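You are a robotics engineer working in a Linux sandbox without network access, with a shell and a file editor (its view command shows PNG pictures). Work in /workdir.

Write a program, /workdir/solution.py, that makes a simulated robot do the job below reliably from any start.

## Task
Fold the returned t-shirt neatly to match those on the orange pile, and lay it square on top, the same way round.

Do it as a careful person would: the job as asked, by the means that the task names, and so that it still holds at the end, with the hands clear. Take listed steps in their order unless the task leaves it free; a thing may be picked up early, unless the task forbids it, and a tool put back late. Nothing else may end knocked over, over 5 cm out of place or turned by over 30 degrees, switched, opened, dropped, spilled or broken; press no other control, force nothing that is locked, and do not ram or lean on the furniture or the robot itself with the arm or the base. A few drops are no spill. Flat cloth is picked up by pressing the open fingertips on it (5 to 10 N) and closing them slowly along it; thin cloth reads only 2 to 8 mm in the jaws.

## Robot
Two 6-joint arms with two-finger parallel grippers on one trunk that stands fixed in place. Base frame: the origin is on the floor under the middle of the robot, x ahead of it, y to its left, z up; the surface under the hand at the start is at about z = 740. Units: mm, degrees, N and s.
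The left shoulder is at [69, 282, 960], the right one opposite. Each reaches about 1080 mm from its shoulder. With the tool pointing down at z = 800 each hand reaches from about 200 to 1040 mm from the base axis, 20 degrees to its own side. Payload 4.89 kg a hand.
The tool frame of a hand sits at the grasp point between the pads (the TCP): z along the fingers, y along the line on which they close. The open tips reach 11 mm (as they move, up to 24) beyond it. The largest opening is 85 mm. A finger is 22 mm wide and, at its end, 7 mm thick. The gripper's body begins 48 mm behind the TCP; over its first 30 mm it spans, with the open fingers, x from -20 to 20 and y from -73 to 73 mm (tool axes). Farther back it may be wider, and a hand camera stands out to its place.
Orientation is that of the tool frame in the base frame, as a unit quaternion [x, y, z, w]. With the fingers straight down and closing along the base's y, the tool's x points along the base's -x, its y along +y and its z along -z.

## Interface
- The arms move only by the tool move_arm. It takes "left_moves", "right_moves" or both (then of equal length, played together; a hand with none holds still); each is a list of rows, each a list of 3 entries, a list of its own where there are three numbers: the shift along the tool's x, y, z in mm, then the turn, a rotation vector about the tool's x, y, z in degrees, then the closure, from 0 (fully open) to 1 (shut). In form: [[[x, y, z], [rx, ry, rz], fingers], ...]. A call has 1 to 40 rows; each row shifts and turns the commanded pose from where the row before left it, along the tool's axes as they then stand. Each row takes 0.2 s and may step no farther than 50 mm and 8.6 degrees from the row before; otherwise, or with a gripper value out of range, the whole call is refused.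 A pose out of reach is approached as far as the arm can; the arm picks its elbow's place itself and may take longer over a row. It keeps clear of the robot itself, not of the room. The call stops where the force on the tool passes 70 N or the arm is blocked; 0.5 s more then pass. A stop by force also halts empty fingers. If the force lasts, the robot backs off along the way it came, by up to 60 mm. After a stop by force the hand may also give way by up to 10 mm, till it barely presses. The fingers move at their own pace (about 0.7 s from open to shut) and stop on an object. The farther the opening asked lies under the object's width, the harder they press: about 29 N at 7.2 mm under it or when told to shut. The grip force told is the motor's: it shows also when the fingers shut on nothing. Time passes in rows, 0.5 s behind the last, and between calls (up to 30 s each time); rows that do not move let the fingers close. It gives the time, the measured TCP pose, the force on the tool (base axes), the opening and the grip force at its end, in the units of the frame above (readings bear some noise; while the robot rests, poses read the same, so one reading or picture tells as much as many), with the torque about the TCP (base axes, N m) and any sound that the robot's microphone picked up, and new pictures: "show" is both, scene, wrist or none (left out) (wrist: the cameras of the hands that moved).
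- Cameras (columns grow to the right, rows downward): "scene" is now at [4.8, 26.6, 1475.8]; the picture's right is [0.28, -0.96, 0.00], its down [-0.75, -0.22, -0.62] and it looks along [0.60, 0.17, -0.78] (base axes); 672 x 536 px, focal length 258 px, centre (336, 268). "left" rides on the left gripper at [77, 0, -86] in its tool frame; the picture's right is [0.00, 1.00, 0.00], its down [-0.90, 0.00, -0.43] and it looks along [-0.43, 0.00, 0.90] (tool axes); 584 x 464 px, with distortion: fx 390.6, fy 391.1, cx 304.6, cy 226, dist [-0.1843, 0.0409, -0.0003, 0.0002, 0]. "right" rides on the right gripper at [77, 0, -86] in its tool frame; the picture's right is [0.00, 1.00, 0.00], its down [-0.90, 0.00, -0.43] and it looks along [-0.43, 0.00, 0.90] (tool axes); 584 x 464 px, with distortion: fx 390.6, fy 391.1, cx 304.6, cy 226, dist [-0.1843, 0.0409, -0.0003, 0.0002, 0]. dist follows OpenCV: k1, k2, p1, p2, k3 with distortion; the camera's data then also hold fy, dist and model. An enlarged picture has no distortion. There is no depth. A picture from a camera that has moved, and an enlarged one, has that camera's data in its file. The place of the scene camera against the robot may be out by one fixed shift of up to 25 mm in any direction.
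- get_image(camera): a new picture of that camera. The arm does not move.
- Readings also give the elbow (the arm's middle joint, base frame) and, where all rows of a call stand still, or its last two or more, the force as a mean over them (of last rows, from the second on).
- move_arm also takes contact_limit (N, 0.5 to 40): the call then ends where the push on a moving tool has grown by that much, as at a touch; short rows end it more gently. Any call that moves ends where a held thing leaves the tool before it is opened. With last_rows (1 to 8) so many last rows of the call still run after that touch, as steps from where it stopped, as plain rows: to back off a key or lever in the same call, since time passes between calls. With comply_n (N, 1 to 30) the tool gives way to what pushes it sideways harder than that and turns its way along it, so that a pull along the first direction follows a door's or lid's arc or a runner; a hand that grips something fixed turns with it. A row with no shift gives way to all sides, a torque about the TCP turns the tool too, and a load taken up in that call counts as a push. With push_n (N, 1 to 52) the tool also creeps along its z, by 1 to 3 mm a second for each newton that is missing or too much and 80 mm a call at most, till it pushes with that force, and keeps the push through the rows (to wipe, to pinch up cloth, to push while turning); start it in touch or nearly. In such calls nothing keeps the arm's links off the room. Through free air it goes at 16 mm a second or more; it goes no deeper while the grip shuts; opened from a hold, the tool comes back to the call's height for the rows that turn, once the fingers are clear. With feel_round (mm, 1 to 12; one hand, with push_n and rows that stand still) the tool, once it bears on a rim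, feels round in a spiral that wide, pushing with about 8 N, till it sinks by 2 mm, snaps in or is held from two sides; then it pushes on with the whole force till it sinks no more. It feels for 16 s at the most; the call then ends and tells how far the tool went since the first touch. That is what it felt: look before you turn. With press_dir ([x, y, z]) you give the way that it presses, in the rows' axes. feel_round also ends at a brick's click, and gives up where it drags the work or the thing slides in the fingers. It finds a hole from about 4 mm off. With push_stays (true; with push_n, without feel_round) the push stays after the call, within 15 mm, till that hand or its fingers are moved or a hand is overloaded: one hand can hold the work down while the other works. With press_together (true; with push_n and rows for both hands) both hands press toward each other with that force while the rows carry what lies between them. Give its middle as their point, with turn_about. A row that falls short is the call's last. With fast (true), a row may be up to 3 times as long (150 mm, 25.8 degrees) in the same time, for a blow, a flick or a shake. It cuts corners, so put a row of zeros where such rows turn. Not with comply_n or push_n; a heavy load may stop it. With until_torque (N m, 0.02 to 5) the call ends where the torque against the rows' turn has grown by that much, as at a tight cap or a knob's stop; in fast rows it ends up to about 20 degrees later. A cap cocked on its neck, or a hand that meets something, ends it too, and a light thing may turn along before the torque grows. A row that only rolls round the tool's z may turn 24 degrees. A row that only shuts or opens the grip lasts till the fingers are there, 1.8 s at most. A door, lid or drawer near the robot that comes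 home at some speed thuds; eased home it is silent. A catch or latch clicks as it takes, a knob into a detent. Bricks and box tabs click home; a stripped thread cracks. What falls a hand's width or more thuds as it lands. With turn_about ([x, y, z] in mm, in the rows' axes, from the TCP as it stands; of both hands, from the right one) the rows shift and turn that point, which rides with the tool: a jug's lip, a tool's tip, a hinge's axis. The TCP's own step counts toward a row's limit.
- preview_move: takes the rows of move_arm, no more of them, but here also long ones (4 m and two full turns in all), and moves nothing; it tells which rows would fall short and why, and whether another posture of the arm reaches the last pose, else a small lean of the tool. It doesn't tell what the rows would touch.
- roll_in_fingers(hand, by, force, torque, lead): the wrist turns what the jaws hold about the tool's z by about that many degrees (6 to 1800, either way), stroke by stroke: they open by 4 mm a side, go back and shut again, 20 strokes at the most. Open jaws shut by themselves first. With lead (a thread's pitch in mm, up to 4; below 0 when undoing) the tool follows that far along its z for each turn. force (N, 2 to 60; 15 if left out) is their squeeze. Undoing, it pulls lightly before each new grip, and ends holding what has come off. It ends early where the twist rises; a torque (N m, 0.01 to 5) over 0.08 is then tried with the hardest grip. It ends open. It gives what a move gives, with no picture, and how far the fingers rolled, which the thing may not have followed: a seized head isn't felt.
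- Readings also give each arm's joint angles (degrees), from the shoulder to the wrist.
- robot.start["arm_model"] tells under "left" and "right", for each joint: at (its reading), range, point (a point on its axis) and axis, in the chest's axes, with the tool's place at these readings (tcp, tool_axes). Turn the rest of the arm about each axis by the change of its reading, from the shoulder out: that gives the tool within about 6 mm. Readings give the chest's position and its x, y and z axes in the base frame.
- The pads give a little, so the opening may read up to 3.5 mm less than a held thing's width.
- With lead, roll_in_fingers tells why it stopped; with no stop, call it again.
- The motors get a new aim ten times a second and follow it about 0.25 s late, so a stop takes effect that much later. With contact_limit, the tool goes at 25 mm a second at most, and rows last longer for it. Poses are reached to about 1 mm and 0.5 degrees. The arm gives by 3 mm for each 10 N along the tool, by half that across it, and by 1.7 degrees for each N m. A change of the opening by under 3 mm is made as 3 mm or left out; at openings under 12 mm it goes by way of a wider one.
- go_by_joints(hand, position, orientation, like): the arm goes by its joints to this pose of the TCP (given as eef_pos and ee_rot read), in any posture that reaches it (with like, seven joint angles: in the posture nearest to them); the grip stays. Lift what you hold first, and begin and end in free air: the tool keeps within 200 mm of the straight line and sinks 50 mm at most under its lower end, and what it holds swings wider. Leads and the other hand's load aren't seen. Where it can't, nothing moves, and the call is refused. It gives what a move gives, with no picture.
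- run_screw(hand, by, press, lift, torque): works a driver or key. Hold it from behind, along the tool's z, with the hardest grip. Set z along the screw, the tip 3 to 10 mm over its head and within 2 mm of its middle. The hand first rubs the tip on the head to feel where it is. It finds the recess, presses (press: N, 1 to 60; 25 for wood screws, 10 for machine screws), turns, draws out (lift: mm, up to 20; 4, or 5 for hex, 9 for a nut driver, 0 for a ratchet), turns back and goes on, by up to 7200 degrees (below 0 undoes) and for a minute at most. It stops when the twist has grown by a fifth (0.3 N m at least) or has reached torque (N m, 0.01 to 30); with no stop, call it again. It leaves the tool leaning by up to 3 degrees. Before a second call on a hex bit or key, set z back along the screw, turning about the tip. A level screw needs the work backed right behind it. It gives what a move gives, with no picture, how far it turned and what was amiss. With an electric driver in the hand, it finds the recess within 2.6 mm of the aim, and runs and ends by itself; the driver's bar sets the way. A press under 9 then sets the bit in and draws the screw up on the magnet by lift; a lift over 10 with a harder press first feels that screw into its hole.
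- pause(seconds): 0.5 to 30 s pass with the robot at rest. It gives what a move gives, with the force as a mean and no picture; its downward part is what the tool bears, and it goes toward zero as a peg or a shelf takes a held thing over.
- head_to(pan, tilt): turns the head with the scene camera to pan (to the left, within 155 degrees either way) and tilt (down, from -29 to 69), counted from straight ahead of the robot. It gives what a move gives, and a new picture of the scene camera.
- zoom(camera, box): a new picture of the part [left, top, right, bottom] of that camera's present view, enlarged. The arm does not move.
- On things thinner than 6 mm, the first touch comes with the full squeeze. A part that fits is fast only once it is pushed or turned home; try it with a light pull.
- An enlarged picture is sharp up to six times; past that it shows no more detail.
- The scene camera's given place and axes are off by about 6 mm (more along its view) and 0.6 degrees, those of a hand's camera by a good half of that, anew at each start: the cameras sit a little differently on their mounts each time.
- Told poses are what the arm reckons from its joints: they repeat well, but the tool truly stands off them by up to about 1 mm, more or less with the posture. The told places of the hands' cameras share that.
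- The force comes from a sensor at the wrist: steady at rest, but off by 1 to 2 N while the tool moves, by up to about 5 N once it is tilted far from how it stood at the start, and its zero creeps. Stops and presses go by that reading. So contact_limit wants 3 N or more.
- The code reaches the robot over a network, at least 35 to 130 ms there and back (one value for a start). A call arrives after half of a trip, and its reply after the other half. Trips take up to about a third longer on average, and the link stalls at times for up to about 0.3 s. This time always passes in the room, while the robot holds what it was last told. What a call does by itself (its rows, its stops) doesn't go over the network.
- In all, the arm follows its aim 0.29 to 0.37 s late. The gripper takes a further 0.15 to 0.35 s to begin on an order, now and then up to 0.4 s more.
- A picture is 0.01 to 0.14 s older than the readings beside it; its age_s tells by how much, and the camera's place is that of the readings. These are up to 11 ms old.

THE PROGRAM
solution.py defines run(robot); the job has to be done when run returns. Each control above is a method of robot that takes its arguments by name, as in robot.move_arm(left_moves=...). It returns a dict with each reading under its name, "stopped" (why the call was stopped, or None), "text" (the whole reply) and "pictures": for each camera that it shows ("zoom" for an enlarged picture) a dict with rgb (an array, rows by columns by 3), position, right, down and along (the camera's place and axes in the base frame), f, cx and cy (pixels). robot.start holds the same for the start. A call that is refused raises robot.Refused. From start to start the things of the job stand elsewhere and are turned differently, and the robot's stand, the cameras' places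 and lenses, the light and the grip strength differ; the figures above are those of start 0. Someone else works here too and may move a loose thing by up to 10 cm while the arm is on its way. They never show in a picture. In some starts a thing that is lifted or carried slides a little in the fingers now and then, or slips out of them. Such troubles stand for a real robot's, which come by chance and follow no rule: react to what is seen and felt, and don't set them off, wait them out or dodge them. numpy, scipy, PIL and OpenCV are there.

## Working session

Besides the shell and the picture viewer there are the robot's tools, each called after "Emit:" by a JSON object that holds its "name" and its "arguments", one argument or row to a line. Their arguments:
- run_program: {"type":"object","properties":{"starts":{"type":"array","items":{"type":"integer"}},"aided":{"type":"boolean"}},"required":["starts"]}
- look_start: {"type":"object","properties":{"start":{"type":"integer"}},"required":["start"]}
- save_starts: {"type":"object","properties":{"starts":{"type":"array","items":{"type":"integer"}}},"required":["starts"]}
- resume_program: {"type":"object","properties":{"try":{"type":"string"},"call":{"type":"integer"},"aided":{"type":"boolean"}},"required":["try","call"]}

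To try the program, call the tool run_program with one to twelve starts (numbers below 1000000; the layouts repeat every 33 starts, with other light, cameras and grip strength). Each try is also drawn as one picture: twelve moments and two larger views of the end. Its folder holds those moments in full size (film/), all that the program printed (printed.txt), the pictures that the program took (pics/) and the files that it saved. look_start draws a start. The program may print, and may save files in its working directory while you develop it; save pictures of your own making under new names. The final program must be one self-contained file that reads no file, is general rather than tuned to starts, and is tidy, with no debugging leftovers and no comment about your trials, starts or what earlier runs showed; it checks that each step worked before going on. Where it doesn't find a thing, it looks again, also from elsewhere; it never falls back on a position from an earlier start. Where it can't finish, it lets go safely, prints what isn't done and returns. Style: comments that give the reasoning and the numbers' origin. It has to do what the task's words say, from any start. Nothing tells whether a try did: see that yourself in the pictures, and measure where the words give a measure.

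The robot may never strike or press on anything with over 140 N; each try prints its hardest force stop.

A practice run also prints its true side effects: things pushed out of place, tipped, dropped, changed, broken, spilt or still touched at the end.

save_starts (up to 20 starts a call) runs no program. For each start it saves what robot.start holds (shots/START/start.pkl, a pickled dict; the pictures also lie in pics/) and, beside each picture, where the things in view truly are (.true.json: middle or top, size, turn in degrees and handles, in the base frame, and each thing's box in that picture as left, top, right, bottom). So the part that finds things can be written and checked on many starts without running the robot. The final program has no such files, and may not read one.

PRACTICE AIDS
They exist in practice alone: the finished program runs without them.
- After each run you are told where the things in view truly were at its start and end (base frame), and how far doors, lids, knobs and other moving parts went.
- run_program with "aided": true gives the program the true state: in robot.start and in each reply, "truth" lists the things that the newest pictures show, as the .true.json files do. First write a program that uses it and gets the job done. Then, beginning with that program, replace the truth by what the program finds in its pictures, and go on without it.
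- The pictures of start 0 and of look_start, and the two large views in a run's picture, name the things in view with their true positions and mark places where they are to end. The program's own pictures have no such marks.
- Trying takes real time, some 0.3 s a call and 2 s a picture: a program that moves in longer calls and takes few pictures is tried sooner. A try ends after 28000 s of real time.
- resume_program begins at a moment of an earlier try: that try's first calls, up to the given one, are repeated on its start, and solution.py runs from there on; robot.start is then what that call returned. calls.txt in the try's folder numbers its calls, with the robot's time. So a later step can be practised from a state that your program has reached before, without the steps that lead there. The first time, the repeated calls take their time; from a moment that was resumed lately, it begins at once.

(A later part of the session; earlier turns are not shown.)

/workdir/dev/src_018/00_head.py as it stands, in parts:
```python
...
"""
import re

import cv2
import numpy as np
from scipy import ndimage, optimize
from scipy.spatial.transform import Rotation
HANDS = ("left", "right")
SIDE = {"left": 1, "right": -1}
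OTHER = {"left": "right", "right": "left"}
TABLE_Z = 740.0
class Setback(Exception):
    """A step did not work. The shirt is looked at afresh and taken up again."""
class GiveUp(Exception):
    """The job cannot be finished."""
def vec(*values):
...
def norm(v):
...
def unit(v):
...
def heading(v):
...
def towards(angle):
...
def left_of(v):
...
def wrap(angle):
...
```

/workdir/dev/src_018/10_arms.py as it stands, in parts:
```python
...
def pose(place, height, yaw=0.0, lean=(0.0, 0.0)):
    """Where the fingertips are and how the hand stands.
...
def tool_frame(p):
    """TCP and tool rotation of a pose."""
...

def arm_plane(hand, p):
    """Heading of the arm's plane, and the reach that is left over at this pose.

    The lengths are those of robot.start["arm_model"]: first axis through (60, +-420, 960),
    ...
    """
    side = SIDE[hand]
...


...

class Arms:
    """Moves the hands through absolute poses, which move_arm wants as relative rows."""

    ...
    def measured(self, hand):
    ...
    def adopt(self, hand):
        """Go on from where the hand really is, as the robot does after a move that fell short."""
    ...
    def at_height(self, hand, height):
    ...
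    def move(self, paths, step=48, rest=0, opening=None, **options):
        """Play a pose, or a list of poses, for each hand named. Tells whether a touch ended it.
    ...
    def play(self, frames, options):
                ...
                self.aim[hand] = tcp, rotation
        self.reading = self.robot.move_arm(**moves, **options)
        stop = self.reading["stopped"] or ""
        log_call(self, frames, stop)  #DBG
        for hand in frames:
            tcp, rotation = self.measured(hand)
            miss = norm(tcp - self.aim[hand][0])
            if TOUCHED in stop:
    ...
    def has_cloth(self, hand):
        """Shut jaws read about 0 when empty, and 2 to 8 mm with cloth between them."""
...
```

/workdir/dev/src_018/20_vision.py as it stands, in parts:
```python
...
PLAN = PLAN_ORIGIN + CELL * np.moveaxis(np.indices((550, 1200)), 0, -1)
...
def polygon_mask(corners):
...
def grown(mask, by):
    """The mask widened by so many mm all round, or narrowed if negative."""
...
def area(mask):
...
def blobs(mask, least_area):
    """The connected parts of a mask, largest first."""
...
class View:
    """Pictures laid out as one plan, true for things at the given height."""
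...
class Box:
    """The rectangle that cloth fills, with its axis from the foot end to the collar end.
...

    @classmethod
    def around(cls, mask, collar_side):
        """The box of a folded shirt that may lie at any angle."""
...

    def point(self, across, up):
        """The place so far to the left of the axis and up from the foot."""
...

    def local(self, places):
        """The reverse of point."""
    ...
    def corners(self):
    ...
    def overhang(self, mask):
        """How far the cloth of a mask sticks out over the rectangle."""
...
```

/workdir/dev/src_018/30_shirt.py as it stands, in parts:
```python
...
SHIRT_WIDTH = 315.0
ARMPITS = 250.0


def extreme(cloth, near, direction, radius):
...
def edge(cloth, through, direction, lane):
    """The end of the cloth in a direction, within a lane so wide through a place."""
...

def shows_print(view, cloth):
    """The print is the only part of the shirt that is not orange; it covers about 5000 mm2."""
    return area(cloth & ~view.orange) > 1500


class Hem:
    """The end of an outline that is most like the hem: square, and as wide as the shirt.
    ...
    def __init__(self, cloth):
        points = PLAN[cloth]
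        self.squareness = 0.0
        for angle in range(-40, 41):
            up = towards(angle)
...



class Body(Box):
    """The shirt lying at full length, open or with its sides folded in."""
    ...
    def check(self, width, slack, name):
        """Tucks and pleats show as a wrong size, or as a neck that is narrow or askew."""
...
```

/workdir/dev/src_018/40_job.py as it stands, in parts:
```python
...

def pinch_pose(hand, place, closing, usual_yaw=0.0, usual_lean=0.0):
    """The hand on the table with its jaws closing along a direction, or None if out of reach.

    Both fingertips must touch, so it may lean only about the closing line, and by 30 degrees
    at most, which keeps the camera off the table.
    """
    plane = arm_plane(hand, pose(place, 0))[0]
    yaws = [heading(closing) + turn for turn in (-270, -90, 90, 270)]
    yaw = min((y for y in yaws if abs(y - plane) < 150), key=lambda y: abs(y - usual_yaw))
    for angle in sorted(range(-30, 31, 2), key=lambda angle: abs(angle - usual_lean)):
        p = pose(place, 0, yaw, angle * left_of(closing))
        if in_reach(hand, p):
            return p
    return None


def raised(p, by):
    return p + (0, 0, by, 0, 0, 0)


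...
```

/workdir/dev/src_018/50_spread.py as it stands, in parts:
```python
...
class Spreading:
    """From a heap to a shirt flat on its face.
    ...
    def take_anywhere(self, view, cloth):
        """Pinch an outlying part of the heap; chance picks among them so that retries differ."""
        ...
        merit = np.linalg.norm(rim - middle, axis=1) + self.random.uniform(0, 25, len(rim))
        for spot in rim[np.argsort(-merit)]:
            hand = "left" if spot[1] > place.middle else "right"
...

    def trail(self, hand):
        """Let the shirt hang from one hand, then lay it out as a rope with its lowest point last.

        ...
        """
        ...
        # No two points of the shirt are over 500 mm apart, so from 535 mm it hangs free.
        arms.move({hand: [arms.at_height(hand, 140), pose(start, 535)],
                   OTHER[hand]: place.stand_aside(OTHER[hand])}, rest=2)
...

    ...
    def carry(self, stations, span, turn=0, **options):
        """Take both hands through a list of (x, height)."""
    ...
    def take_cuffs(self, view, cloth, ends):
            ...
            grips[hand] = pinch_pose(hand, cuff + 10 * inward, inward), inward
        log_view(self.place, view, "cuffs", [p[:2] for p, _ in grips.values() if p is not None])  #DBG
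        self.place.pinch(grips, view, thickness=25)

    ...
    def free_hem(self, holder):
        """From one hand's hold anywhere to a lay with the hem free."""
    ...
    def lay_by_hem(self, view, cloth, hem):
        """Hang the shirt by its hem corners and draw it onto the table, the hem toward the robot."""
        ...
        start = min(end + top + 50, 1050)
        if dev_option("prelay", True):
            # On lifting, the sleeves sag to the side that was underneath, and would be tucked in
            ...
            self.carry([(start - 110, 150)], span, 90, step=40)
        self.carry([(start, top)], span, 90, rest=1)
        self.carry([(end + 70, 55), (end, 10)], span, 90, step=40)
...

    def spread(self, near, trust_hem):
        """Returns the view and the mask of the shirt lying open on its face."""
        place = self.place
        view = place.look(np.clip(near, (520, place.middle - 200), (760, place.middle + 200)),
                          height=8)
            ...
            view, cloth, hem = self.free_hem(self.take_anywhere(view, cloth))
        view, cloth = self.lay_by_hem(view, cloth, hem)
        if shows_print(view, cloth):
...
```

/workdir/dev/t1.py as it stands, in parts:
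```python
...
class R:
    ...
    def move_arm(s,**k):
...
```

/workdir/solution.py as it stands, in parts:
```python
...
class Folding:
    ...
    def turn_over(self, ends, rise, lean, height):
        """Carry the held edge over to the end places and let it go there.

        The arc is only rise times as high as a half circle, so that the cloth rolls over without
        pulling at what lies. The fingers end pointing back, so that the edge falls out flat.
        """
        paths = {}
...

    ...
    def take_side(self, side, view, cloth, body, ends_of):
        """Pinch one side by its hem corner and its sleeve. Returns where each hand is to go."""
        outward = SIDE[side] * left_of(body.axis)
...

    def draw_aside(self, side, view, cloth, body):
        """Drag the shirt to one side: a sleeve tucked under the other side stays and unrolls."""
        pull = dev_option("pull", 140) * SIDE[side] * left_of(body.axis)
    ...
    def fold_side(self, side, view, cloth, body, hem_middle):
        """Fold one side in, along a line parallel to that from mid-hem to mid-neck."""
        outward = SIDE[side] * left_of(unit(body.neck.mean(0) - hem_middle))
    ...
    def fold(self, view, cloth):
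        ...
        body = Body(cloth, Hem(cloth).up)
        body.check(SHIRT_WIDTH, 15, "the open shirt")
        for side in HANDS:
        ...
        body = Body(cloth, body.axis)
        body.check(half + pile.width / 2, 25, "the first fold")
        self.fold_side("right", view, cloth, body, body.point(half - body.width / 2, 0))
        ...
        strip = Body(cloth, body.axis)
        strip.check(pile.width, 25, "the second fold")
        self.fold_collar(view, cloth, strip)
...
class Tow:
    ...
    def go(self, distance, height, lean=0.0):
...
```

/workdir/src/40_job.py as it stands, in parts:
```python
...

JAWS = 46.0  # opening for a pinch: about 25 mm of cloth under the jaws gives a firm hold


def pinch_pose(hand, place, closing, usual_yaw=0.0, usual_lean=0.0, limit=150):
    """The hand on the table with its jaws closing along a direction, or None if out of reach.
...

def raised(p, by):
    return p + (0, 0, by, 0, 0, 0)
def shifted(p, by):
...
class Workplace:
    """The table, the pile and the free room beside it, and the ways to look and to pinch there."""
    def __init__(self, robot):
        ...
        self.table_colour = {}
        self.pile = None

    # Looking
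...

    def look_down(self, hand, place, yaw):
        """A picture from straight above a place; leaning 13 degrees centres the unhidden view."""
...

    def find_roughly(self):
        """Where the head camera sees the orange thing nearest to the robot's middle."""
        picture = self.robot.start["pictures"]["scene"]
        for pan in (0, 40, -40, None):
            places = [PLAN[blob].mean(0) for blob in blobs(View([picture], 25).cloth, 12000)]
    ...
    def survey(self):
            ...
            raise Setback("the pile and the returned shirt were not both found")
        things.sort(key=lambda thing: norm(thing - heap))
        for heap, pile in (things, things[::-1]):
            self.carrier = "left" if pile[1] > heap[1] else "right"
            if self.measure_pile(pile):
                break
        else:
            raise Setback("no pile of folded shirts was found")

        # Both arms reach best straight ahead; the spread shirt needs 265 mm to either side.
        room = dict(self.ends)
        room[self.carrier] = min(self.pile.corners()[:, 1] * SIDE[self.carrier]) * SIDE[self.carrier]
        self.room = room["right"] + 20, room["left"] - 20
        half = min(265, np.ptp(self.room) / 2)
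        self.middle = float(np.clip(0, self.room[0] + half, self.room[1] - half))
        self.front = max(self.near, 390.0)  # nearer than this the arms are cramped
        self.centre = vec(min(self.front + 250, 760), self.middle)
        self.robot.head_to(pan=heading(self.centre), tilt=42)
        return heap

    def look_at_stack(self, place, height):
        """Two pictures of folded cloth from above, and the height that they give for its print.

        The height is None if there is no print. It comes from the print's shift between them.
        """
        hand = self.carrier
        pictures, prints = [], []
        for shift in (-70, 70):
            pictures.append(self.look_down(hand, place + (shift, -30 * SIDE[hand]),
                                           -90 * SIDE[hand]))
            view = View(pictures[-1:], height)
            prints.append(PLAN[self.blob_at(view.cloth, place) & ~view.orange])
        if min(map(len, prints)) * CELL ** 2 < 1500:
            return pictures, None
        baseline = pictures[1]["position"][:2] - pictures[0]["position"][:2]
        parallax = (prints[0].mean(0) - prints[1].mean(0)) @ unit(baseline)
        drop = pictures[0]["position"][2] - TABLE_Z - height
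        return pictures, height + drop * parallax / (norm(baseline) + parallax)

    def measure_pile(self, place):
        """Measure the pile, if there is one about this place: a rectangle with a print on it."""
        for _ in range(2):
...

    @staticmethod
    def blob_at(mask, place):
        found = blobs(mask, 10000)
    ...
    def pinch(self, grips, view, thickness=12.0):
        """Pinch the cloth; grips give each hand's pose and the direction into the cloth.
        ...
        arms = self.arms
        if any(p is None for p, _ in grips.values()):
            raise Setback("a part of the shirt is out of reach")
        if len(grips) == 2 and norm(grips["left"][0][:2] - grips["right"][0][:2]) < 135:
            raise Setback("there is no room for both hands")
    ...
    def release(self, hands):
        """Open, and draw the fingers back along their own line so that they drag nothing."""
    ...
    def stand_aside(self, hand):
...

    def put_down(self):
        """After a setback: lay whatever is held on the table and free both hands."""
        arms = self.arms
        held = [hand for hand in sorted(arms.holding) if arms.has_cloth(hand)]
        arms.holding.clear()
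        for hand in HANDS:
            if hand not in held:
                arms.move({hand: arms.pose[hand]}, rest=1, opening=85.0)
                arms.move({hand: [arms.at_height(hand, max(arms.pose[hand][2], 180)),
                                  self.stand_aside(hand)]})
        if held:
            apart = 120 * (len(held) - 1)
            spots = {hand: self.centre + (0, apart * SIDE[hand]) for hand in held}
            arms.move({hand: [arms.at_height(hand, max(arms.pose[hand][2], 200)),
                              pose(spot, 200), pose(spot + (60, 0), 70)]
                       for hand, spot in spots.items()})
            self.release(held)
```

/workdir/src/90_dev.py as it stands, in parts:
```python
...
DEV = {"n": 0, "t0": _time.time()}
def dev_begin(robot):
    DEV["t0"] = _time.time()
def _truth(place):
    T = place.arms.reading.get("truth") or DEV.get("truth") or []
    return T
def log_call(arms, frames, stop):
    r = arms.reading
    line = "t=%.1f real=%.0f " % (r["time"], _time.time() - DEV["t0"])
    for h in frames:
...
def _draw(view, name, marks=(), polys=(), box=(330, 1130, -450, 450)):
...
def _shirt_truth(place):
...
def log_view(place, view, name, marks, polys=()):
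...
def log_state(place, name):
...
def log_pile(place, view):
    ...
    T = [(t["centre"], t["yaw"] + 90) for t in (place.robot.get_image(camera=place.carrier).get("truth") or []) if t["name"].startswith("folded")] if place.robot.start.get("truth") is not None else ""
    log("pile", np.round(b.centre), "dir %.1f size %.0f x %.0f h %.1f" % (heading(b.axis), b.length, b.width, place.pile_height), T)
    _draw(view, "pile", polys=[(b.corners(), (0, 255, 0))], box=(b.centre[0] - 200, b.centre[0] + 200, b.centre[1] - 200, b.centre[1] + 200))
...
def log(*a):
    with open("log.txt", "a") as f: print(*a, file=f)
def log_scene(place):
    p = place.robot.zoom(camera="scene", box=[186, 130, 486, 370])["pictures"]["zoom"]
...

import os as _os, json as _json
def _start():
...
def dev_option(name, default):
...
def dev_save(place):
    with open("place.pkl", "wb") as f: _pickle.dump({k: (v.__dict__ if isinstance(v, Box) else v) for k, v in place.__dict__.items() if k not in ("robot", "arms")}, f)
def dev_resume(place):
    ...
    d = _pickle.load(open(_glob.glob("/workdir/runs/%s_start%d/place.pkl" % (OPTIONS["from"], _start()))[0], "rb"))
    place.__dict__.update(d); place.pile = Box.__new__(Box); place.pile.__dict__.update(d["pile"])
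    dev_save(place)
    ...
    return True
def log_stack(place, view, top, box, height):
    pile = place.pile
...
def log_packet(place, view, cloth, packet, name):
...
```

```bash
cd /workdir; python3 - <<'P'
def sub(path, old, new, count=1):
    s=open(path).read()
    assert old in s, (path, old)
    open(path,'w').write(s.replace(old,new,count))
def between(path, a, b, new):
    s=open(path).read(); i=s.index(a); j=s.index(b,i) if b else len(s)
    open(path,'w').write(s[:i]+new+s[j:])

# ---- arms
between('src/10_arms.py','def arm_plane','class Arms','''def wrist_of(hand, p):
    """The wrist, 242 behind the TCP, as seen from the shoulder, and the fingers' direction.

    These lengths and those in arm_plane are from robot.start["arm_model"].
    """
    tcp, rotation = tool_frame(p)
    fingers = rotation.apply([0, 0, 1])
    return tcp - 242 * fingers - vec(60, 420 * SIDE[hand], 960), fingers


def arm_plane(hand, p):
    """Heading of the arm's plane, and the reach that is left over at this pose.

    Upper arm and forearm are 817 long together; the wrist's offsets are 133.3 and 99.7.
    """
    wrist, fingers = wrist_of(hand, p)
    angle = heading(wrist) + SIDE[hand] * np.degrees(np.arcsin(min(1.0, 133.3 / norm(wrist[:2]))))
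    normal = np.append(-left_of(towards(angle)), 0)
    forearm_end = wrist - 99.7 * unit(np.cross(normal, fingers))
    return angle, 817 - norm(forearm_end - normal * (forearm_end @ normal))


def in_reach(hand, p):
    """Not too far, with a little to spare, and not so near that the arm meets its own shoulder."""
    return arm_plane(hand, p)[1] >= 10 and norm(wrist_of(hand, p)[0][:2]) >= 285


def leaned_into_reach(hand, p, most=80):
    """The pose with the least added lean, outward or inward, that the arm reaches."""
    if in_reach(hand, p):
        return p
    plane, spare = arm_plane(hand, p)
    way = towards(plane) if spare < 10 else -unit(wrist_of(hand, p)[0][:2])
    for angle in range(1, most + 1):
        leaned = p + pose((0, 0), 0, 0, angle * way)
        if in_reach(hand, leaned):
            return leaned
    raise Setback("a place is out of reach")


''')
sub('src/10_arms.py','''        self.reading = self.robot.move_arm(**moves, **options)
        stop = self.reading["stopped"] or ""
''','''        try:
            self.reading = self.robot.move_arm(**moves, **options)
            stop = self.reading["stopped"] or ""
        except self.robot.Refused as refusal:
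            stop = f"it was refused ({refusal})"
''')

# ---- vision
between('src/20_vision.py','    @classmethod\n    def around','    def point','')
sub('src/30_shirt.py','        self.squareness = 0.0\n','        self.squareness = -np.inf\n')
sub('src/30_shirt.py','''> 0.92



class''','''> 0.92


class''')
sub('src/30_shirt.py','''def shows_print(view, cloth):
    """The print is the only part of the shirt that is not orange; it covers about 5000 mm2."""
    return area(cloth & ~view.orange) > 1500
''','''def print_on(view, cloth):
    """The print is the only part of the shirt that is not orange."""
    return cloth & ~view.orange


def shows_print(view, cloth):
    return area(print_on(view, cloth)) > PRINT_AREA / 3
''')
sub('src/30_shirt.py','ARMPITS = 250.0\n','ARMPITS = 250.0\nPRINT_AREA = 4900.0\n')
open('src/30_shirt.py','a').write('''

class Stack(Box):
    """Folded cloth that lies face up: the pile, the returned shirt, or the one on the other."""

    def __init__(self, view, cloth, height):
        self.view, self.cloth, self.height = view, cloth, height
        printed = print_on(view, cloth)
        self.print_area, self.print_at = area(printed), PLAN[printed].mean(0)
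        # The print is on the chest, in the half away from the collar.
        collar_side = PLAN[cloth].mean(0) - self.print_at
        angle = cv2.minAreaRect(PLAN[cloth].astype(np.float32))[2]
        super().__init__(cloth, max((towards(angle + turn) for turn in (0, 90, 180, 270)),
                                    key=lambda axis: axis @ collar_side))
        self.is_square = self.fill > 0.87

    def flaw(self, pile):
        """In what this is not folded like the shirts on the pile, if in anything.

        The limits are some 5 mm inside those of the task, for the error of the measurement.
        """
        if max(abs(self.length - pile.length - MARGIN), abs(self.width - pile.width - MARGIN)) > 19:
            return "is not the size of the others"
        if not self.is_square or self.overhang(self.cloth) > 13:
            return "is not square"
        # The print rides with the collar, and a pleat across the chest hides part of it.
        if abs(self.local(self.print_at)[0] - pile.local(pile.print_at)[0]) > 22:
            return "has its collar off the middle"
        if self.print_area < 0.86 * PRINT_AREA:
            return "is not smooth"
        return None
''')
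sub('src/30_shirt.py','PRINT_AREA = 4900.0\n','PRINT_AREA = 4900.0\nMARGIN = 5.0  # seen from above, the pile\'s rounded edges make it look this much too small\n')

# ---- workplace
between('src/40_job.py','def pinch_pose','def raised','''def pinch_pose(hand, place, closing, usual_yaw=0.0, usual_lean=0.0):
    """The hand on the table with its jaws closing along a direction.

    Both fingertips should touch, so it leans about the closing line, by 30 degrees at most,
    which keeps the camera off the table. Any other way it leans only a little, and only if it must.
    """
    plane = arm_plane(hand, pose(place, 0))[0]
    yaws = [heading(closing) + turn for turn in (-270, -90, 90, 270)]
    # The wrist rolls by 175 degrees either way from the arm's plane.
    yaw = min((y for y in yaws if abs(y - plane) < 150), key=lambda y: abs(y - usual_yaw))
    poses = [pose(place, 0, yaw, angle * left_of(closing))
             for angle in sorted(range(-30, 31, 2), key=lambda angle: abs(angle - usual_lean))]
    for p in poses:
        if in_reach(hand, p):
            return p
    return leaned_into_reach(hand, max(poses, key=lambda p: arm_plane(hand, p)[1]), most=12)


''')
sub('src/40_job.py','''        if any(p is None for p, _ in grips.values()):
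            raise Setback("a part of the shirt is out of reach")
''','')
between('src/40_job.py','    def look_down','    def find_roughly','''    def look_down(self, hand, place):
        """A picture from straight above a place; leaning 13 degrees centres the unhidden view."""
        camera_side = vec(0, SIDE[hand])
        self.arms.move({hand: pose(place - 42 * camera_side, 370, -90 * SIDE[hand], 13 * camera_side),
                        OTHER[hand]: self.stand_aside(OTHER[hand])}, opening=85.0)
        return self.picture(hand)

    def shirt_in(self, view, needed=True):
        """The cloth in a view that is not the pile."""
        free = grown(grown(view.cloth & self.over_table & ~self.pile_room, -4), 4)
        found = blobs(free, 8000)
        if not found and needed:
            raise Setback("the shirt is not in view")
        return view.cloth & grown(found[0], 10) if found else None

    def find_shirt(self, near):
        """A view of the shirt and its mask, which is None if the shirt lies on the pile."""
        view = self.look(np.clip(near, (520, self.middle - 200), (760, self.middle + 200)), height=8)
        free_end = vec(self.centre[0], self.ends[OTHER[self.carrier]] + 150 * SIDE[self.carrier])
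        for spot in (self.pile.centre + 130 * self.pile.axis, (self.pile.centre + self.centre) / 2,
                     free_end, None):
            cloth = self.shirt_in(view, needed=False)
            if cloth is not None:
                return view, cloth
            if spot is not None:
                view = View([self.look_down(self.nearer_hand(spot), spot)], 8)
        stack = self.look_at_stack(self.pile.centre, self.pile.height)
        if stack and stack.height < self.pile.height + 12:
            raise Setback("the shirt is nowhere on the table")
        return View([self.picture(self.carrier)], self.pile.height), None

    def nearer_hand(self, place):
        return "left" if place[1] > self.middle else "right"

''')
sub('src/40_job.py','''        picture = self.robot.start["pictures"]["scene"]
        for pan''','''        picture = self.robot.get_image(camera="scene")["pictures"]["scene"]
        for pan''')
between('src/40_job.py','        things.sort(','    @staticmethod\n    def blob_at','''        things.sort(key=lambda thing: norm(thing - heap))
        self.front = max(self.near, 390.0)  # nearer than this the arms are cramped
        self.middle = 0.0
        for heap, pile in (things, things[::-1]):
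            self.carrier = "left" if pile[1] > heap[1] else "right"
            if self.measure_pile(pile):
                self.choose_work_place()
                return heap
        raise Setback("no pile of folded shirts was found")

    def choose_work_place(self):
        """Both arms reach best straight ahead.

        The spread shirt needs 265 mm to either side, and on one of them room to be drawn aside.
        """
        room = dict(self.ends)
        room[self.carrier] = min(self.pile.corners()[:, 1] * SIDE[self.carrier]) * SIDE[self.carrier]
        self.room = room["right"] + 20, room["left"] - 20
        middles = {side: float(np.clip(0, self.room[0] + 265 + DRAW * (side == "right"),
                                       self.room[1] - 265 - DRAW * (side == "left")))
                   for side in (OTHER[self.carrier], self.carrier)}
        self.roomy_side = min(middles, key=lambda side: abs(middles[side]))
        self.middle = middles[self.roomy_side]
        self.centre = vec(min(self.front + 250, 760), self.middle)
        log("room", np.round(self.room), "middle", round(self.middle), self.roomy_side)  #DBG
        self.robot.head_to(pan=heading(self.centre), tilt=42)  #DBG

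    def look_at_stack(self, place, height):
        """Measure the folded cloth about a place, or return None if it shows no print.

        Its height, first guessed, comes from the print's shift between two pictures.
        """
        for _ in range(2):
            pictures = [self.look_down(self.carrier, place + (shift, 0)) for shift in (-70, 70)]
            prints = []
            for picture in pictures:
                view = View([picture], height)
                cloth = self.blob_at(view.cloth, place)
                if not shows_print(view, cloth):
                    break
                prints.append(PLAN[print_on(view, cloth)].mean(0))
            else:
                baseline = pictures[1]["position"][:2] - pictures[0]["position"][:2]
                parallax = (prints[0] - prints[1]) @ unit(baseline)
                drop = pictures[0]["position"][2] - TABLE_Z - height
                height += drop * parallax / (norm(baseline) + parallax)
            # The outline is that of the rounded edges, somewhat under the print.
            view = View(pictures, height - 6)
            cloth = self.blob_at(view.cloth, place)
            off_centre, place = norm(PLAN[cloth].mean(0) - place), PLAN[cloth].mean(0)
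            if off_centre < 30:
                break
        return Stack(view, cloth, height) if len(prints) == 2 and shows_print(view, cloth) else None

    def measure_pile(self, place):
        """Measure the pile, if there is one about this place: a rectangle with a print on it."""
        stack = self.look_at_stack(place, 40)
        if not (stack and stack.is_square):
            return False
        self.pile = stack
        self.pile_room = grown(polygon_mask(stack.corners()), 22)
        log_pile(self, stack.view)  #DBG
        return True

''')
sub('src/40_job.py','JAWS = 46.0  # opening for a pinch: about 25 mm of cloth under the jaws gives a firm hold\n','JAWS = 46.0  # opening for a pinch: about 25 mm of cloth under the jaws gives a firm hold\nDRAW = 125.0  # a sleeve is tucked in by up to 60 mm, and unrolls when drawn twice as far\n')
between('src/40_job.py','    def put_down',None,'''    def put_down(self):
        """Lay whatever is held on the table and free both hands, whatever state they are in."""
        arms = self.arms
        held = [hand for hand in sorted(arms.holding) if arms.has_cloth(hand)]
        arms.holding.clear()
        self.withdraw([hand for hand in HANDS if hand not in held])
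        if held:
            apart = 120 * (len(held) - 1)
            spots = {hand: self.centre + (0, apart * SIDE[hand]) for hand in held}
            with suppress(Setback):
                arms.move({hand: [arms.at_height(hand, max(arms.pose[hand][2], 300)),
                                  pose(spot, 300), pose(spot + (60, 0), 70)]
                           for hand, spot in spots.items()})
            self.withdraw(held)

    def withdraw(self, hands):
        """Open the hands and lift them aside. One may be in the other's way, so each tries twice."""
        arms = self.arms
        waiting = list(hands)
        for hand in waiting * 2:
            if hand in waiting:
                with suppress(Setback):
                    arms.move({hand: arms.pose[hand]}, rest=1, opening=85.0)
                    arms.move({hand: [arms.at_height(hand, max(arms.pose[hand][2], 180)),
                                      self.stand_aside(hand)]})
                    waiting.remove(hand)
        for hand in waiting:
            tcp, rotation = tool_frame(self.stand_aside(hand))
            try:
                arms.reading = self.robot.go_by_joints(hand=hand, position=tcp.tolist(),
                                                       orientation=rotation.as_quat().tolist())
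            except self.robot.Refused:
                raise GiveUp(f"the {hand} arm is stuck") from None
            arms.adopt(hand)

''')
sub('src/40_job.py','''        self.pile = None
''','''        # Till the table has been surveyed, the hands stand aside from straight ahead.
        self.front, self.middle = 390.0, 0.0
''')
sub('src/40_job.py','''        self.front = max(self.near, 390.0)  # nearer than this the arms are cramped
        self.middle = 0.0
''','''        self.front = max(self.near, 390.0)  # nearer than this the arms are cramped
''')
sub('src/00_head.py','import re\n','import re\nfrom contextlib import suppress\n')
sub('src/00_head.py','from scipy import ndimage, optimize','from scipy import ndimage')

# ---- spreading
between('src/50_spread.py','        for spot in rim[','    def trail','''        for spot in rim[np.argsort(-merit)][:400:10]:
            hand, inward = place.nearer_hand(spot), unit(middle - spot)
            try:
                p = pinch_pose(hand, spot, inward)
            except Setback:
                continue
            log_view(place, view, "heap", [spot])  #DBG
            self.arms.move({OTHER[hand]: place.stand_aside(OTHER[hand])})
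            place.pinch({hand: (p, inward)}, view, thickness=70)
            return hand
        raise Setback("no part of the shirt can be reached")

    def take_from_pile(self, view):
        """Pinch the shirt in its middle and lift it straight up, so that it drags nothing along."""
        place, hand, pile = self.place, self.place.carrier, self.place.pile
        spot = pile.centre + self.random.uniform(-25, 25, 2)
        place.pinch({hand: (pinch_pose(hand, spot, pile.axis, -90 * SIDE[hand]), pile.axis)},
                    view, thickness=pile.height + 70)
        self.arms.move({hand: self.arms.at_height(hand, 450)})
        return hand

''')
sub('src/50_spread.py','[arms.at_height(hand, 140), pose(start, 535)]','[arms.at_height(hand, max(arms.pose[hand][2], 140)), pose(start, 535)]')
between('src/50_spread.py','        if dev_option("prelay"','        self.carry([(start, top)]','')
between('src/50_spread.py','        view = place.look(np.clip(near','        view, cloth = self.lay_by_hem(view, cloth, hem)','''        view, cloth = place.find_shirt(near)
        if cloth is None:
            view, cloth, hem = self.free_hem(self.take_from_pile(view))
        else:
            hem = Hem(cloth)
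            if not (trust_hem and hem.lies_free):
                view, cloth, hem = self.free_hem(self.take_anywhere(view, cloth))
''')
sub('src/50_spread.py',' for p, _ in grips.values() if p is not None]',' for p, _ in grips.values()]',5)
P
cat > src/60_fold.py <<'P'

# ---------------------------------------------------------------- folding

class Folding:
    """Folds the shirt that lies on its face: both sides in, then the upper half over the lower."""

    def __init__(self, place):
        self.place = place
        self.arms = place.arms

    def turn_over(self, ends, rise, lean, height):
        """Carry the held edge over to the end places and let it go there.

        The arc is only rise times as high as a half circle, so that the cloth rolls over without
        pulling at what lies. The fingers end pointing back, so that the edge falls out flat.
        """
        paths = {}
        for hand, end in ends.items():
            start = self.arms.pose[hand]
            chord = end - start[:2]
            paths[hand] = [start + pose(chord * (1 - np.cos(np.pi * t)) / 2,
                                        (height - start[2]) * t
                                        + rise * norm(chord) / 2 * np.sin(np.pi * t),
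                                        0, -unit(chord) * lean * t)
                           for t in np.linspace(0, 1, 11)[1:]]
        self.arms.move(paths, step=36)
        self.place.release(HANDS)

    def look(self, up):
        view = self.place.look(self.place.centre, height=10)
        log_view(self.place, view, "body", [])  #DBG
        log_state(self.place, "body")  #DBG
        cloth = self.place.shirt_in(view)
        return view, cloth, Body(cloth, up)

    def take_side(self, side, view, cloth, body, ends_of):
        """Pinch one side by its hem corner and its sleeve. Returns where each hand is to go."""
        outward = SIDE[side] * left_of(body.axis)
        hem = edge(cloth, body.point(SIDE[side] * (body.width / 2 - 35), 0), -body.axis, 20)
        corner = edge(cloth, hem + 18 * body.axis, outward, 16)
        sleeve = edge(cloth, corner + 305 * body.axis + 45 * outward, outward, 110)
        spots = np.array([corner - 6 * outward, sleeve - 8 * outward])
        ends = ends_of(spots)
        # The sleeve is the farther of the two; it goes to the arm that has more reach to spare.
        far = max(HANDS, key=lambda hand: 40 * (hand == side) + min(
            arm_plane(hand, pose(spots[1], 0))[1],
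            arm_plane(hand, pose(ends[1], 0, 0, 15 * outward))[1]))
        hands = OTHER[far], far
        log("side", side, "far", far, np.round(spots).tolist(), np.round(ends).tolist())  #DBG
        self.place.pinch({hand: (pinch_pose(hand, spot, outward), -outward)
                          for hand, spot in zip(hands, spots)}, view)
        return dict(zip(hands, ends))

    def draw_aside(self, side, view, cloth, body):
        """Drag the shirt to one side: a sleeve tucked under the other side stays and unrolls."""
        pull = DRAW * SIDE[side] * left_of(body.axis)
        ends = self.take_side(side, view, cloth, body, lambda spots: spots + pull)
        # Far out to a side, a wrist that leans farther still would meet the other arm.
        cramped = max(abs(end[1]) for end in ends.values()) > 420
        self.turn_over(ends, rise=0.1, lean=20 if cramped else 35, height=12)

    def fold_side(self, side, view, cloth, body, hem_middle):
        """Fold one side in, along a line parallel to that from mid-hem to mid-neck."""
        outward = SIDE[side] * left_of(unit(body.neck.mean(0) - hem_middle))
        # The fold comes to lie inside the mirror line, by half of what its roll takes up.
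        line = (self.place.pile.width + MARGIN) / 2 + 17
        ends = self.take_side(side, view, cloth, body, lambda spots: spots - 2 * np.outer(
            (spots - hem_middle) @ outward - line, outward))
        self.turn_over(ends, rise=0.6, lean=35, height=16)

    def fold_over(self, view, cloth, strip):
        """Fold the upper half onto the lower one, which brings the chest and the collar on top.

        Returns about where the middle of the packet then lies.
        """
        place, arms = self.place, self.arms
        length = place.pile.length + MARGIN
        neck_across, neck_up = strip.local(strip.neck)
        skew = (neck_up[0] - neck_up[1]) / (neck_across[0] - neck_across[1])
        # The roll takes up 18 mm of the upper half's length.
        fold = neck_up.mean() - length - 18
        # Leaning back at the end, the hands need room before the trunk.
        pull = np.clip(490 - strip.foot[0], 20, 70)
        grips, pulls, ends = {}, {}, {}
        for hand in HANDS:
            across = max(strip.width / 2 - 16, 69) * SIDE[hand]
            shoulder = edge(cloth, strip.point(across, strip.length), strip.axis, 18)
            up = strip.local(shoulder)[1] - 10
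            # So close together, the hands lean apart to leave room for their wrists.
            grips[hand] = pinch_pose(hand, strip.point(across, up), strip.axis,
                                     -90 * SIDE[hand], -12 * SIDE[hand]), -strip.axis
            # Drawing the shoulder that lags a little farther squares a strip that lies askew.
            lag = -skew * across
            pulls[hand] = (pull + lag) * strip.axis
            # The roll and the cloth gathered in the jaws take up 44 mm of the mirrored length.
            ends[hand] = strip.point(across + 3 * SIDE[hand], pull + 2 * fold - (up + lag) + 44)
        place.pinch(grips, view, thickness=25)
        arms.move({hand: raised(shifted(arms.pose[hand], pulls[hand]), 12) for hand in HANDS},
                  step=25)
        self.turn_over(ends, rise=0.75, lean=40, height=26)
        return strip.point(0, pull + fold - length / 2)

    def fold(self, view, cloth):
        """Returns the packet, which lies face up with its fold away from the robot."""
        place = self.place
        width = place.pile.width + MARGIN
        body = Body(cloth, Hem(cloth).up)
        body.check(SHIRT_WIDTH, 15, "the open shirt")
        # Sleeves that are tucked in would make a lump; spread out, they end 245 from the middle.
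        across = body.local(PLAN[cloth])[0]
        log("tips", across.max().round(), across.min().round())  #DBG
        if min(across.max(), -across.min()) < 215:
            for side in (place.roomy_side, OTHER[place.roomy_side]):
                self.draw_aside(side, view, cloth, body)
                view, cloth, body = self.look(body.axis)
                body.check(SHIRT_WIDTH, 18, "the open shirt")
                across = body.local(PLAN[cloth])[0]; log("tips", across.max().round(), across.min().round())  #DBG

        half = body.width / 2
        self.fold_side("left", view, cloth, body, body.foot)
        view, cloth, body = self.look(body.axis)
        body.check(half + width / 2, 25, "the first fold")

        self.fold_side("right", view, cloth, body, body.point(half - body.width / 2, 0))
        view, cloth, strip = self.look(body.axis)
        strip.check(width, 20, "the second fold")

        packet = place.look_at_stack(self.fold_over(view, cloth, strip), 25)
        log_packet(place, packet, "packet")  #DBG
        flaw = packet.flaw(place.pile) if packet else "does not show its chest"
        if flaw and DEV.get("lenient") and packet: log("FLAW", flaw); flaw = None  #DBG
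        if flaw:
            raise Setback(f"the folded shirt {flaw}")
        return packet

P
cat > src/70_stack.py <<'P'

# ---------------------------------------------------------------- onto the pile

class Stacking:
    """Brings the packet onto the pile with the one hand that reaches it.

    Hanging free from one pinch, the packet would buckle and its sides would swing open. So it is
    only half lifted, by the middle of its fold: the collar end slides on the table, and the bend
    between the two keeps it flat. It is turned round, slid in behind the pile's collar end and
    drawn over it, so that every layer trails from the fold and nothing can catch on the pile.
    """
    # At this height the corners of the fold, which droop by 30 mm, pass well over the pile.
    CLEARANCE = 70.0

    def __init__(self, place):
        self.place = place
        self.arms = place.arms

    def route(self, packet):
        """The way to behind the pile, as a list of (place, heading of the packet's fold).

        The packet slides forward or sideways; pushed backward, its collar end would roll under.
        """
        pile = self.place.pile
        start = packet.point(0, -40)
        behind = pile.point(0, pile.length + 35)
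        inward = left_of(pile.axis) * np.sign((start - behind) @ left_of(pile.axis))
        beside = behind + (pile.width + 50) * inward
        first = heading(-packet.axis)
        travel = first + wrap(heading(beside - start) - first)
        last = travel + wrap(heading(-pile.axis) - travel)
        return [(start, first), (start, np.clip(first, travel - 70, travel + 70)),
                (start + 0.35 * (beside - start), travel),
                (beside, np.clip(last, travel - 70, travel + 70)), (beside, last), (behind, last)]

    def slide_on(self, packet):
        place, hand, pile = self.place, self.place.carrier, self.place.pile
        route = self.route(packet)
        first, last = route[0][1], route[-1][1]
        # Starting half the turn back keeps the wrist's roll in the middle of its range.
        grip = pinch_pose(hand, packet.point(0, 6), packet.axis, (first - last) / 2)
        place.pinch({hand: (grip, packet.axis)}, packet.view, thickness=40)
        twist = grip[3] - first
        path = [pose(spot, pile.height + self.CLEARANCE, course + twist) for spot, course in route]
        # The hand comes down on an arc about the collar end, which keeps the packet taut. Its
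        # fingers end pointing back, so that the fold unrolls forward, by 21 mm, when it is let go.
        for up, height, lean in ((80, self.CLEARANCE, 15), (40, 45, 28), (21 - MARGIN / 2, 18, 35)):
            path.append(pose(pile.point(0, up), pile.height + height, last + twist, lean * pile.axis))
        self.arms.move({hand: path}, step=25)
        place.release([hand])

    def flaw(self):
        """What is wrong with the shirt on the pile, if anything."""
        pile = self.place.pile
        stack = self.place.look_at_stack(pile.centre, pile.height + 30)
        log_stack(self.place, stack)  #DBG
        if not stack or stack.height < pile.height + 12:
            return "does not lie face up on the pile"
        # The two are of one colour, so their joint outline tells whether the edges agree.
        if pile.overhang(stack.cloth) > 20 + MARGIN / 2 or stack.axis @ pile.axis < 0.9:
            return "is not square on the pile"
        return stack.flaw(pile)

P
cat > src/80_run.py <<'P'

# ---------------------------------------------------------------- the job

ATTEMPTS = 6


def survey(place):
    """Returns where the returned shirt lies."""
    for _ in range(3):
        try:
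            return place.survey()
        except Setback as setback:
            print(f"Looking again: {setback}.")
            log("SETBACK", setback)  #DBG
            place.withdraw(HANDS)
    raise GiveUp("the shirt and the pile were not found")


def fold_and_stack(place):
    near = survey(place)
    dev_save(place)  #DBG
    spreading = Spreading(place)
    for attempt in range(ATTEMPTS):
        try:
            # A shirt whose hem lies free needs only to be laid again, unless that has just failed.
            packet = Folding(place).fold(*spreading.spread(near, trust_hem=attempt % 2 == 1))
            # The pile may have been moved since it was measured.
            if not place.measure_pile(place.pile.centre):
                raise Setback("the pile is not where it was")
            stacking = Stacking(place)
            stacking.slide_on(packet)
            flaw = stacking.flaw()
            if flaw and DEV.get("lenient"): log("FLAW", flaw); flaw = None  #DBG
            if not flaw:
                return
            reason = f"the shirt {flaw}"
        except Setback as setback:
            reason = str(setback)
        print(f"Setback: {reason}.")
        log("SETBACK", reason)  #DBG
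        place.put_down()
        near = place.centre
    raise GiveUp(reason)


def run(robot):
    dev_begin(robot)  #DBG
    place = Workplace(robot)
    if dev_resume(place): return  #DBG
    try:
        fold_and_stack(place)
        print("The shirt is folded and lies square on the pile.")
    except GiveUp as reason:
        print(f"Not done: the shirt is not neatly folded on the pile, because {reason}.")
    finally:
        with suppress(GiveUp):
            place.put_down()

P
python3 - <<'P'
s=open('/workdir/src/90_dev.py').read()
def cut(a,b,new):
    global s
    i=s.index(a); j=s.index(b,i) if b else len(s); s=s[:i]+new+s[j:]
s=s.replace('''    DEV["t0"] = _time.time()
def _truth''','''    DEV["t0"] = _time.time()
    for k in OPTIONS:
        v = dev_option(k, None)
        if k.isupper(): globals()[k] = v
        elif "." in k: setattr(globals()[k.split(".")[0]], k.split(".")[1], v)
        else: DEV[k] = v
def _truth''')
s=s.replace('place.pile_height), T)','b.height), "fill %.2f print %.0f" % (b.fill, b.print_area), np.round(b.local(b.print_at)), T)')
s=s.replace('place.pile = Box.__new__(Box)','place.pile = Stack.__new__(Stack)').replace('(v.__dict__ if isinstance(v, Box) else v)','({a: b for a, b in v.__dict__.items() if a != "view"} if isinstance(v, Box) else v)')
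cut('def log_stack',None,'''def log_packet(place, b, name):
    if not b: log(name, "NONE"); return
    log(name, "L %.0f W %.0f h %.0f fill %.2f overhang %.0f dir %.1f" % (b.length, b.width, b.height, b.fill, b.overhang(b.cloth), heading(b.axis)), "centre", b.centre.round(), "print", b.print_area, np.round(b.local(b.print_at)), "flaw", b.flaw(place.pile))
    c = b.centre
    _draw(b.view, name, polys=[((place.pile if name == "stack" else b).corners(), (0, 255, 0))], box=(c[0] - 200, c[0] + 200, c[1] - 200, c[1] + 200))
    with open("v%02d_%s.pkl" % (DEV["n"], name), "wb") as f: _pickle.dump(dict(pictures=b.view.pictures, h=b.height, pile={k: v for k, v in place.pile.__dict__.items() if k != "view"}), f)
    log("view v%02d_%s t=%.0f" % (DEV["n"], name, place.arms.reading["time"]))
    log_state(place, name)
def log_stack(place, b):
    pile = place.pile
    log_packet(place, b, "stack")
    if b: log("on pile: up %.0f turn %.1f" % (b.height - pile.height, wrap(heading(b.axis) - heading(pile.axis))), "foot", np.round(pile.local(b.foot)), "overhang %.0f" % pile.overhang(b.cloth), "print", np.round(np.subtract(pile.local(b.print_at), pile.local(pile.print_at))))
    t = _shirt_truth(place)
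    if t: log("truth corners", np.round(np.transpose(pile.local(np.array(t["corners"])[:, :2]))).tolist(), "neck", np.round(pile.local(np.array(t["neck"][:2]))), "top", t["top_z"] - 782)
    hand = place.carrier
    place.arms.move({hand: pose(pile.centre + (-60, -170 * SIDE[hand]), 150, 90 * SIDE[hand], (12, 38 * SIDE[hand]))})
    p = place.picture(hand); DEV["n"] += 1
    cv2.imwrite("v%02d_side.jpg" % DEV["n"], p["rgb"][::-1, ::-1, ::-1])
''')
cut('def log_scene','import os as _os','\n')
open('/workdir/src/90_dev.py','w').write(s)
P
cat > src/95_opt.py <<'P'
OPTIONS = {"from": "029", "lenient": True}
def resumed(place):
    pass
P
./build.sh; python3 -m pyflakes solution.py 2>/dev/null | head; awk 'length>101 && !/#DBG/' src/[0-8]*.py | cut -c1-60
```

```text
1364 solution.py
        self.arms.move({hand: pose(place - 42 * camera_side,
            path.append(pose(pile.point(0, up), pile.height 
```

```bash
cd /workdir; ls; ls src dev runs | head -100; wc -l src/*
```

```text
build.sh
dev
out
pics
runs
shots
solution.py
src
start0
dev:
70_side.py
base.py
callno.py
e1.py
e2.py
e3.py
e4.py
e5.py
e6.py
e7.py
e8.py
e9.py
last.sh
layouts.py
lib.py
m.sh
mont.py
montage0.py
show.sh
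sides.py
src_014
src_018
stages.py
t1.py
t2.py
t3.py
t4.py
t_mask.py
vis.py

runs:
002_start1
004_start2
005_start0
006_start0
007_start0
008_start0
009_start0
009_start25
009_start4
009_start7
010_start0
011_start0
012_start0
013_start0
013_start1
013_start11
013_start12
013_start15
013_start16
013_start19
013_start24
013_start3
013_start32
013_start7
013_start9
014_start0
014_start1
014_start10
014_start12
014_start14
014_start17
014_start2
014_start22
014_start27
014_start30
014_start4
014_start9
015_start0
015_start1
015_start10
015_start12
015_start14
015_start17
015_start2
015_start22
015_start27
015_start30
015_start4
015_start9
016_start14
017_start9
018_start1
018_start10
018_start11
018_start14
018_start17
018_start19
018_start2
018_start24
018_start27
018_start3
018_start7
018_start9
019_start14
020_start14
021_start14
022_start14
023_start14
   53 src/00_head.py
  191 src/10_arms.py
  160 src/20_vision.py
  110 src/30_shirt.py
  296 src/40_job.py
  200 src/50_spread.py
  135 src/60_fold.py
   63 src/70_stack.py
   58 src/80_run.py
   95 src/90_dev.py
    3 src/95_opt.py
 1364 total
```

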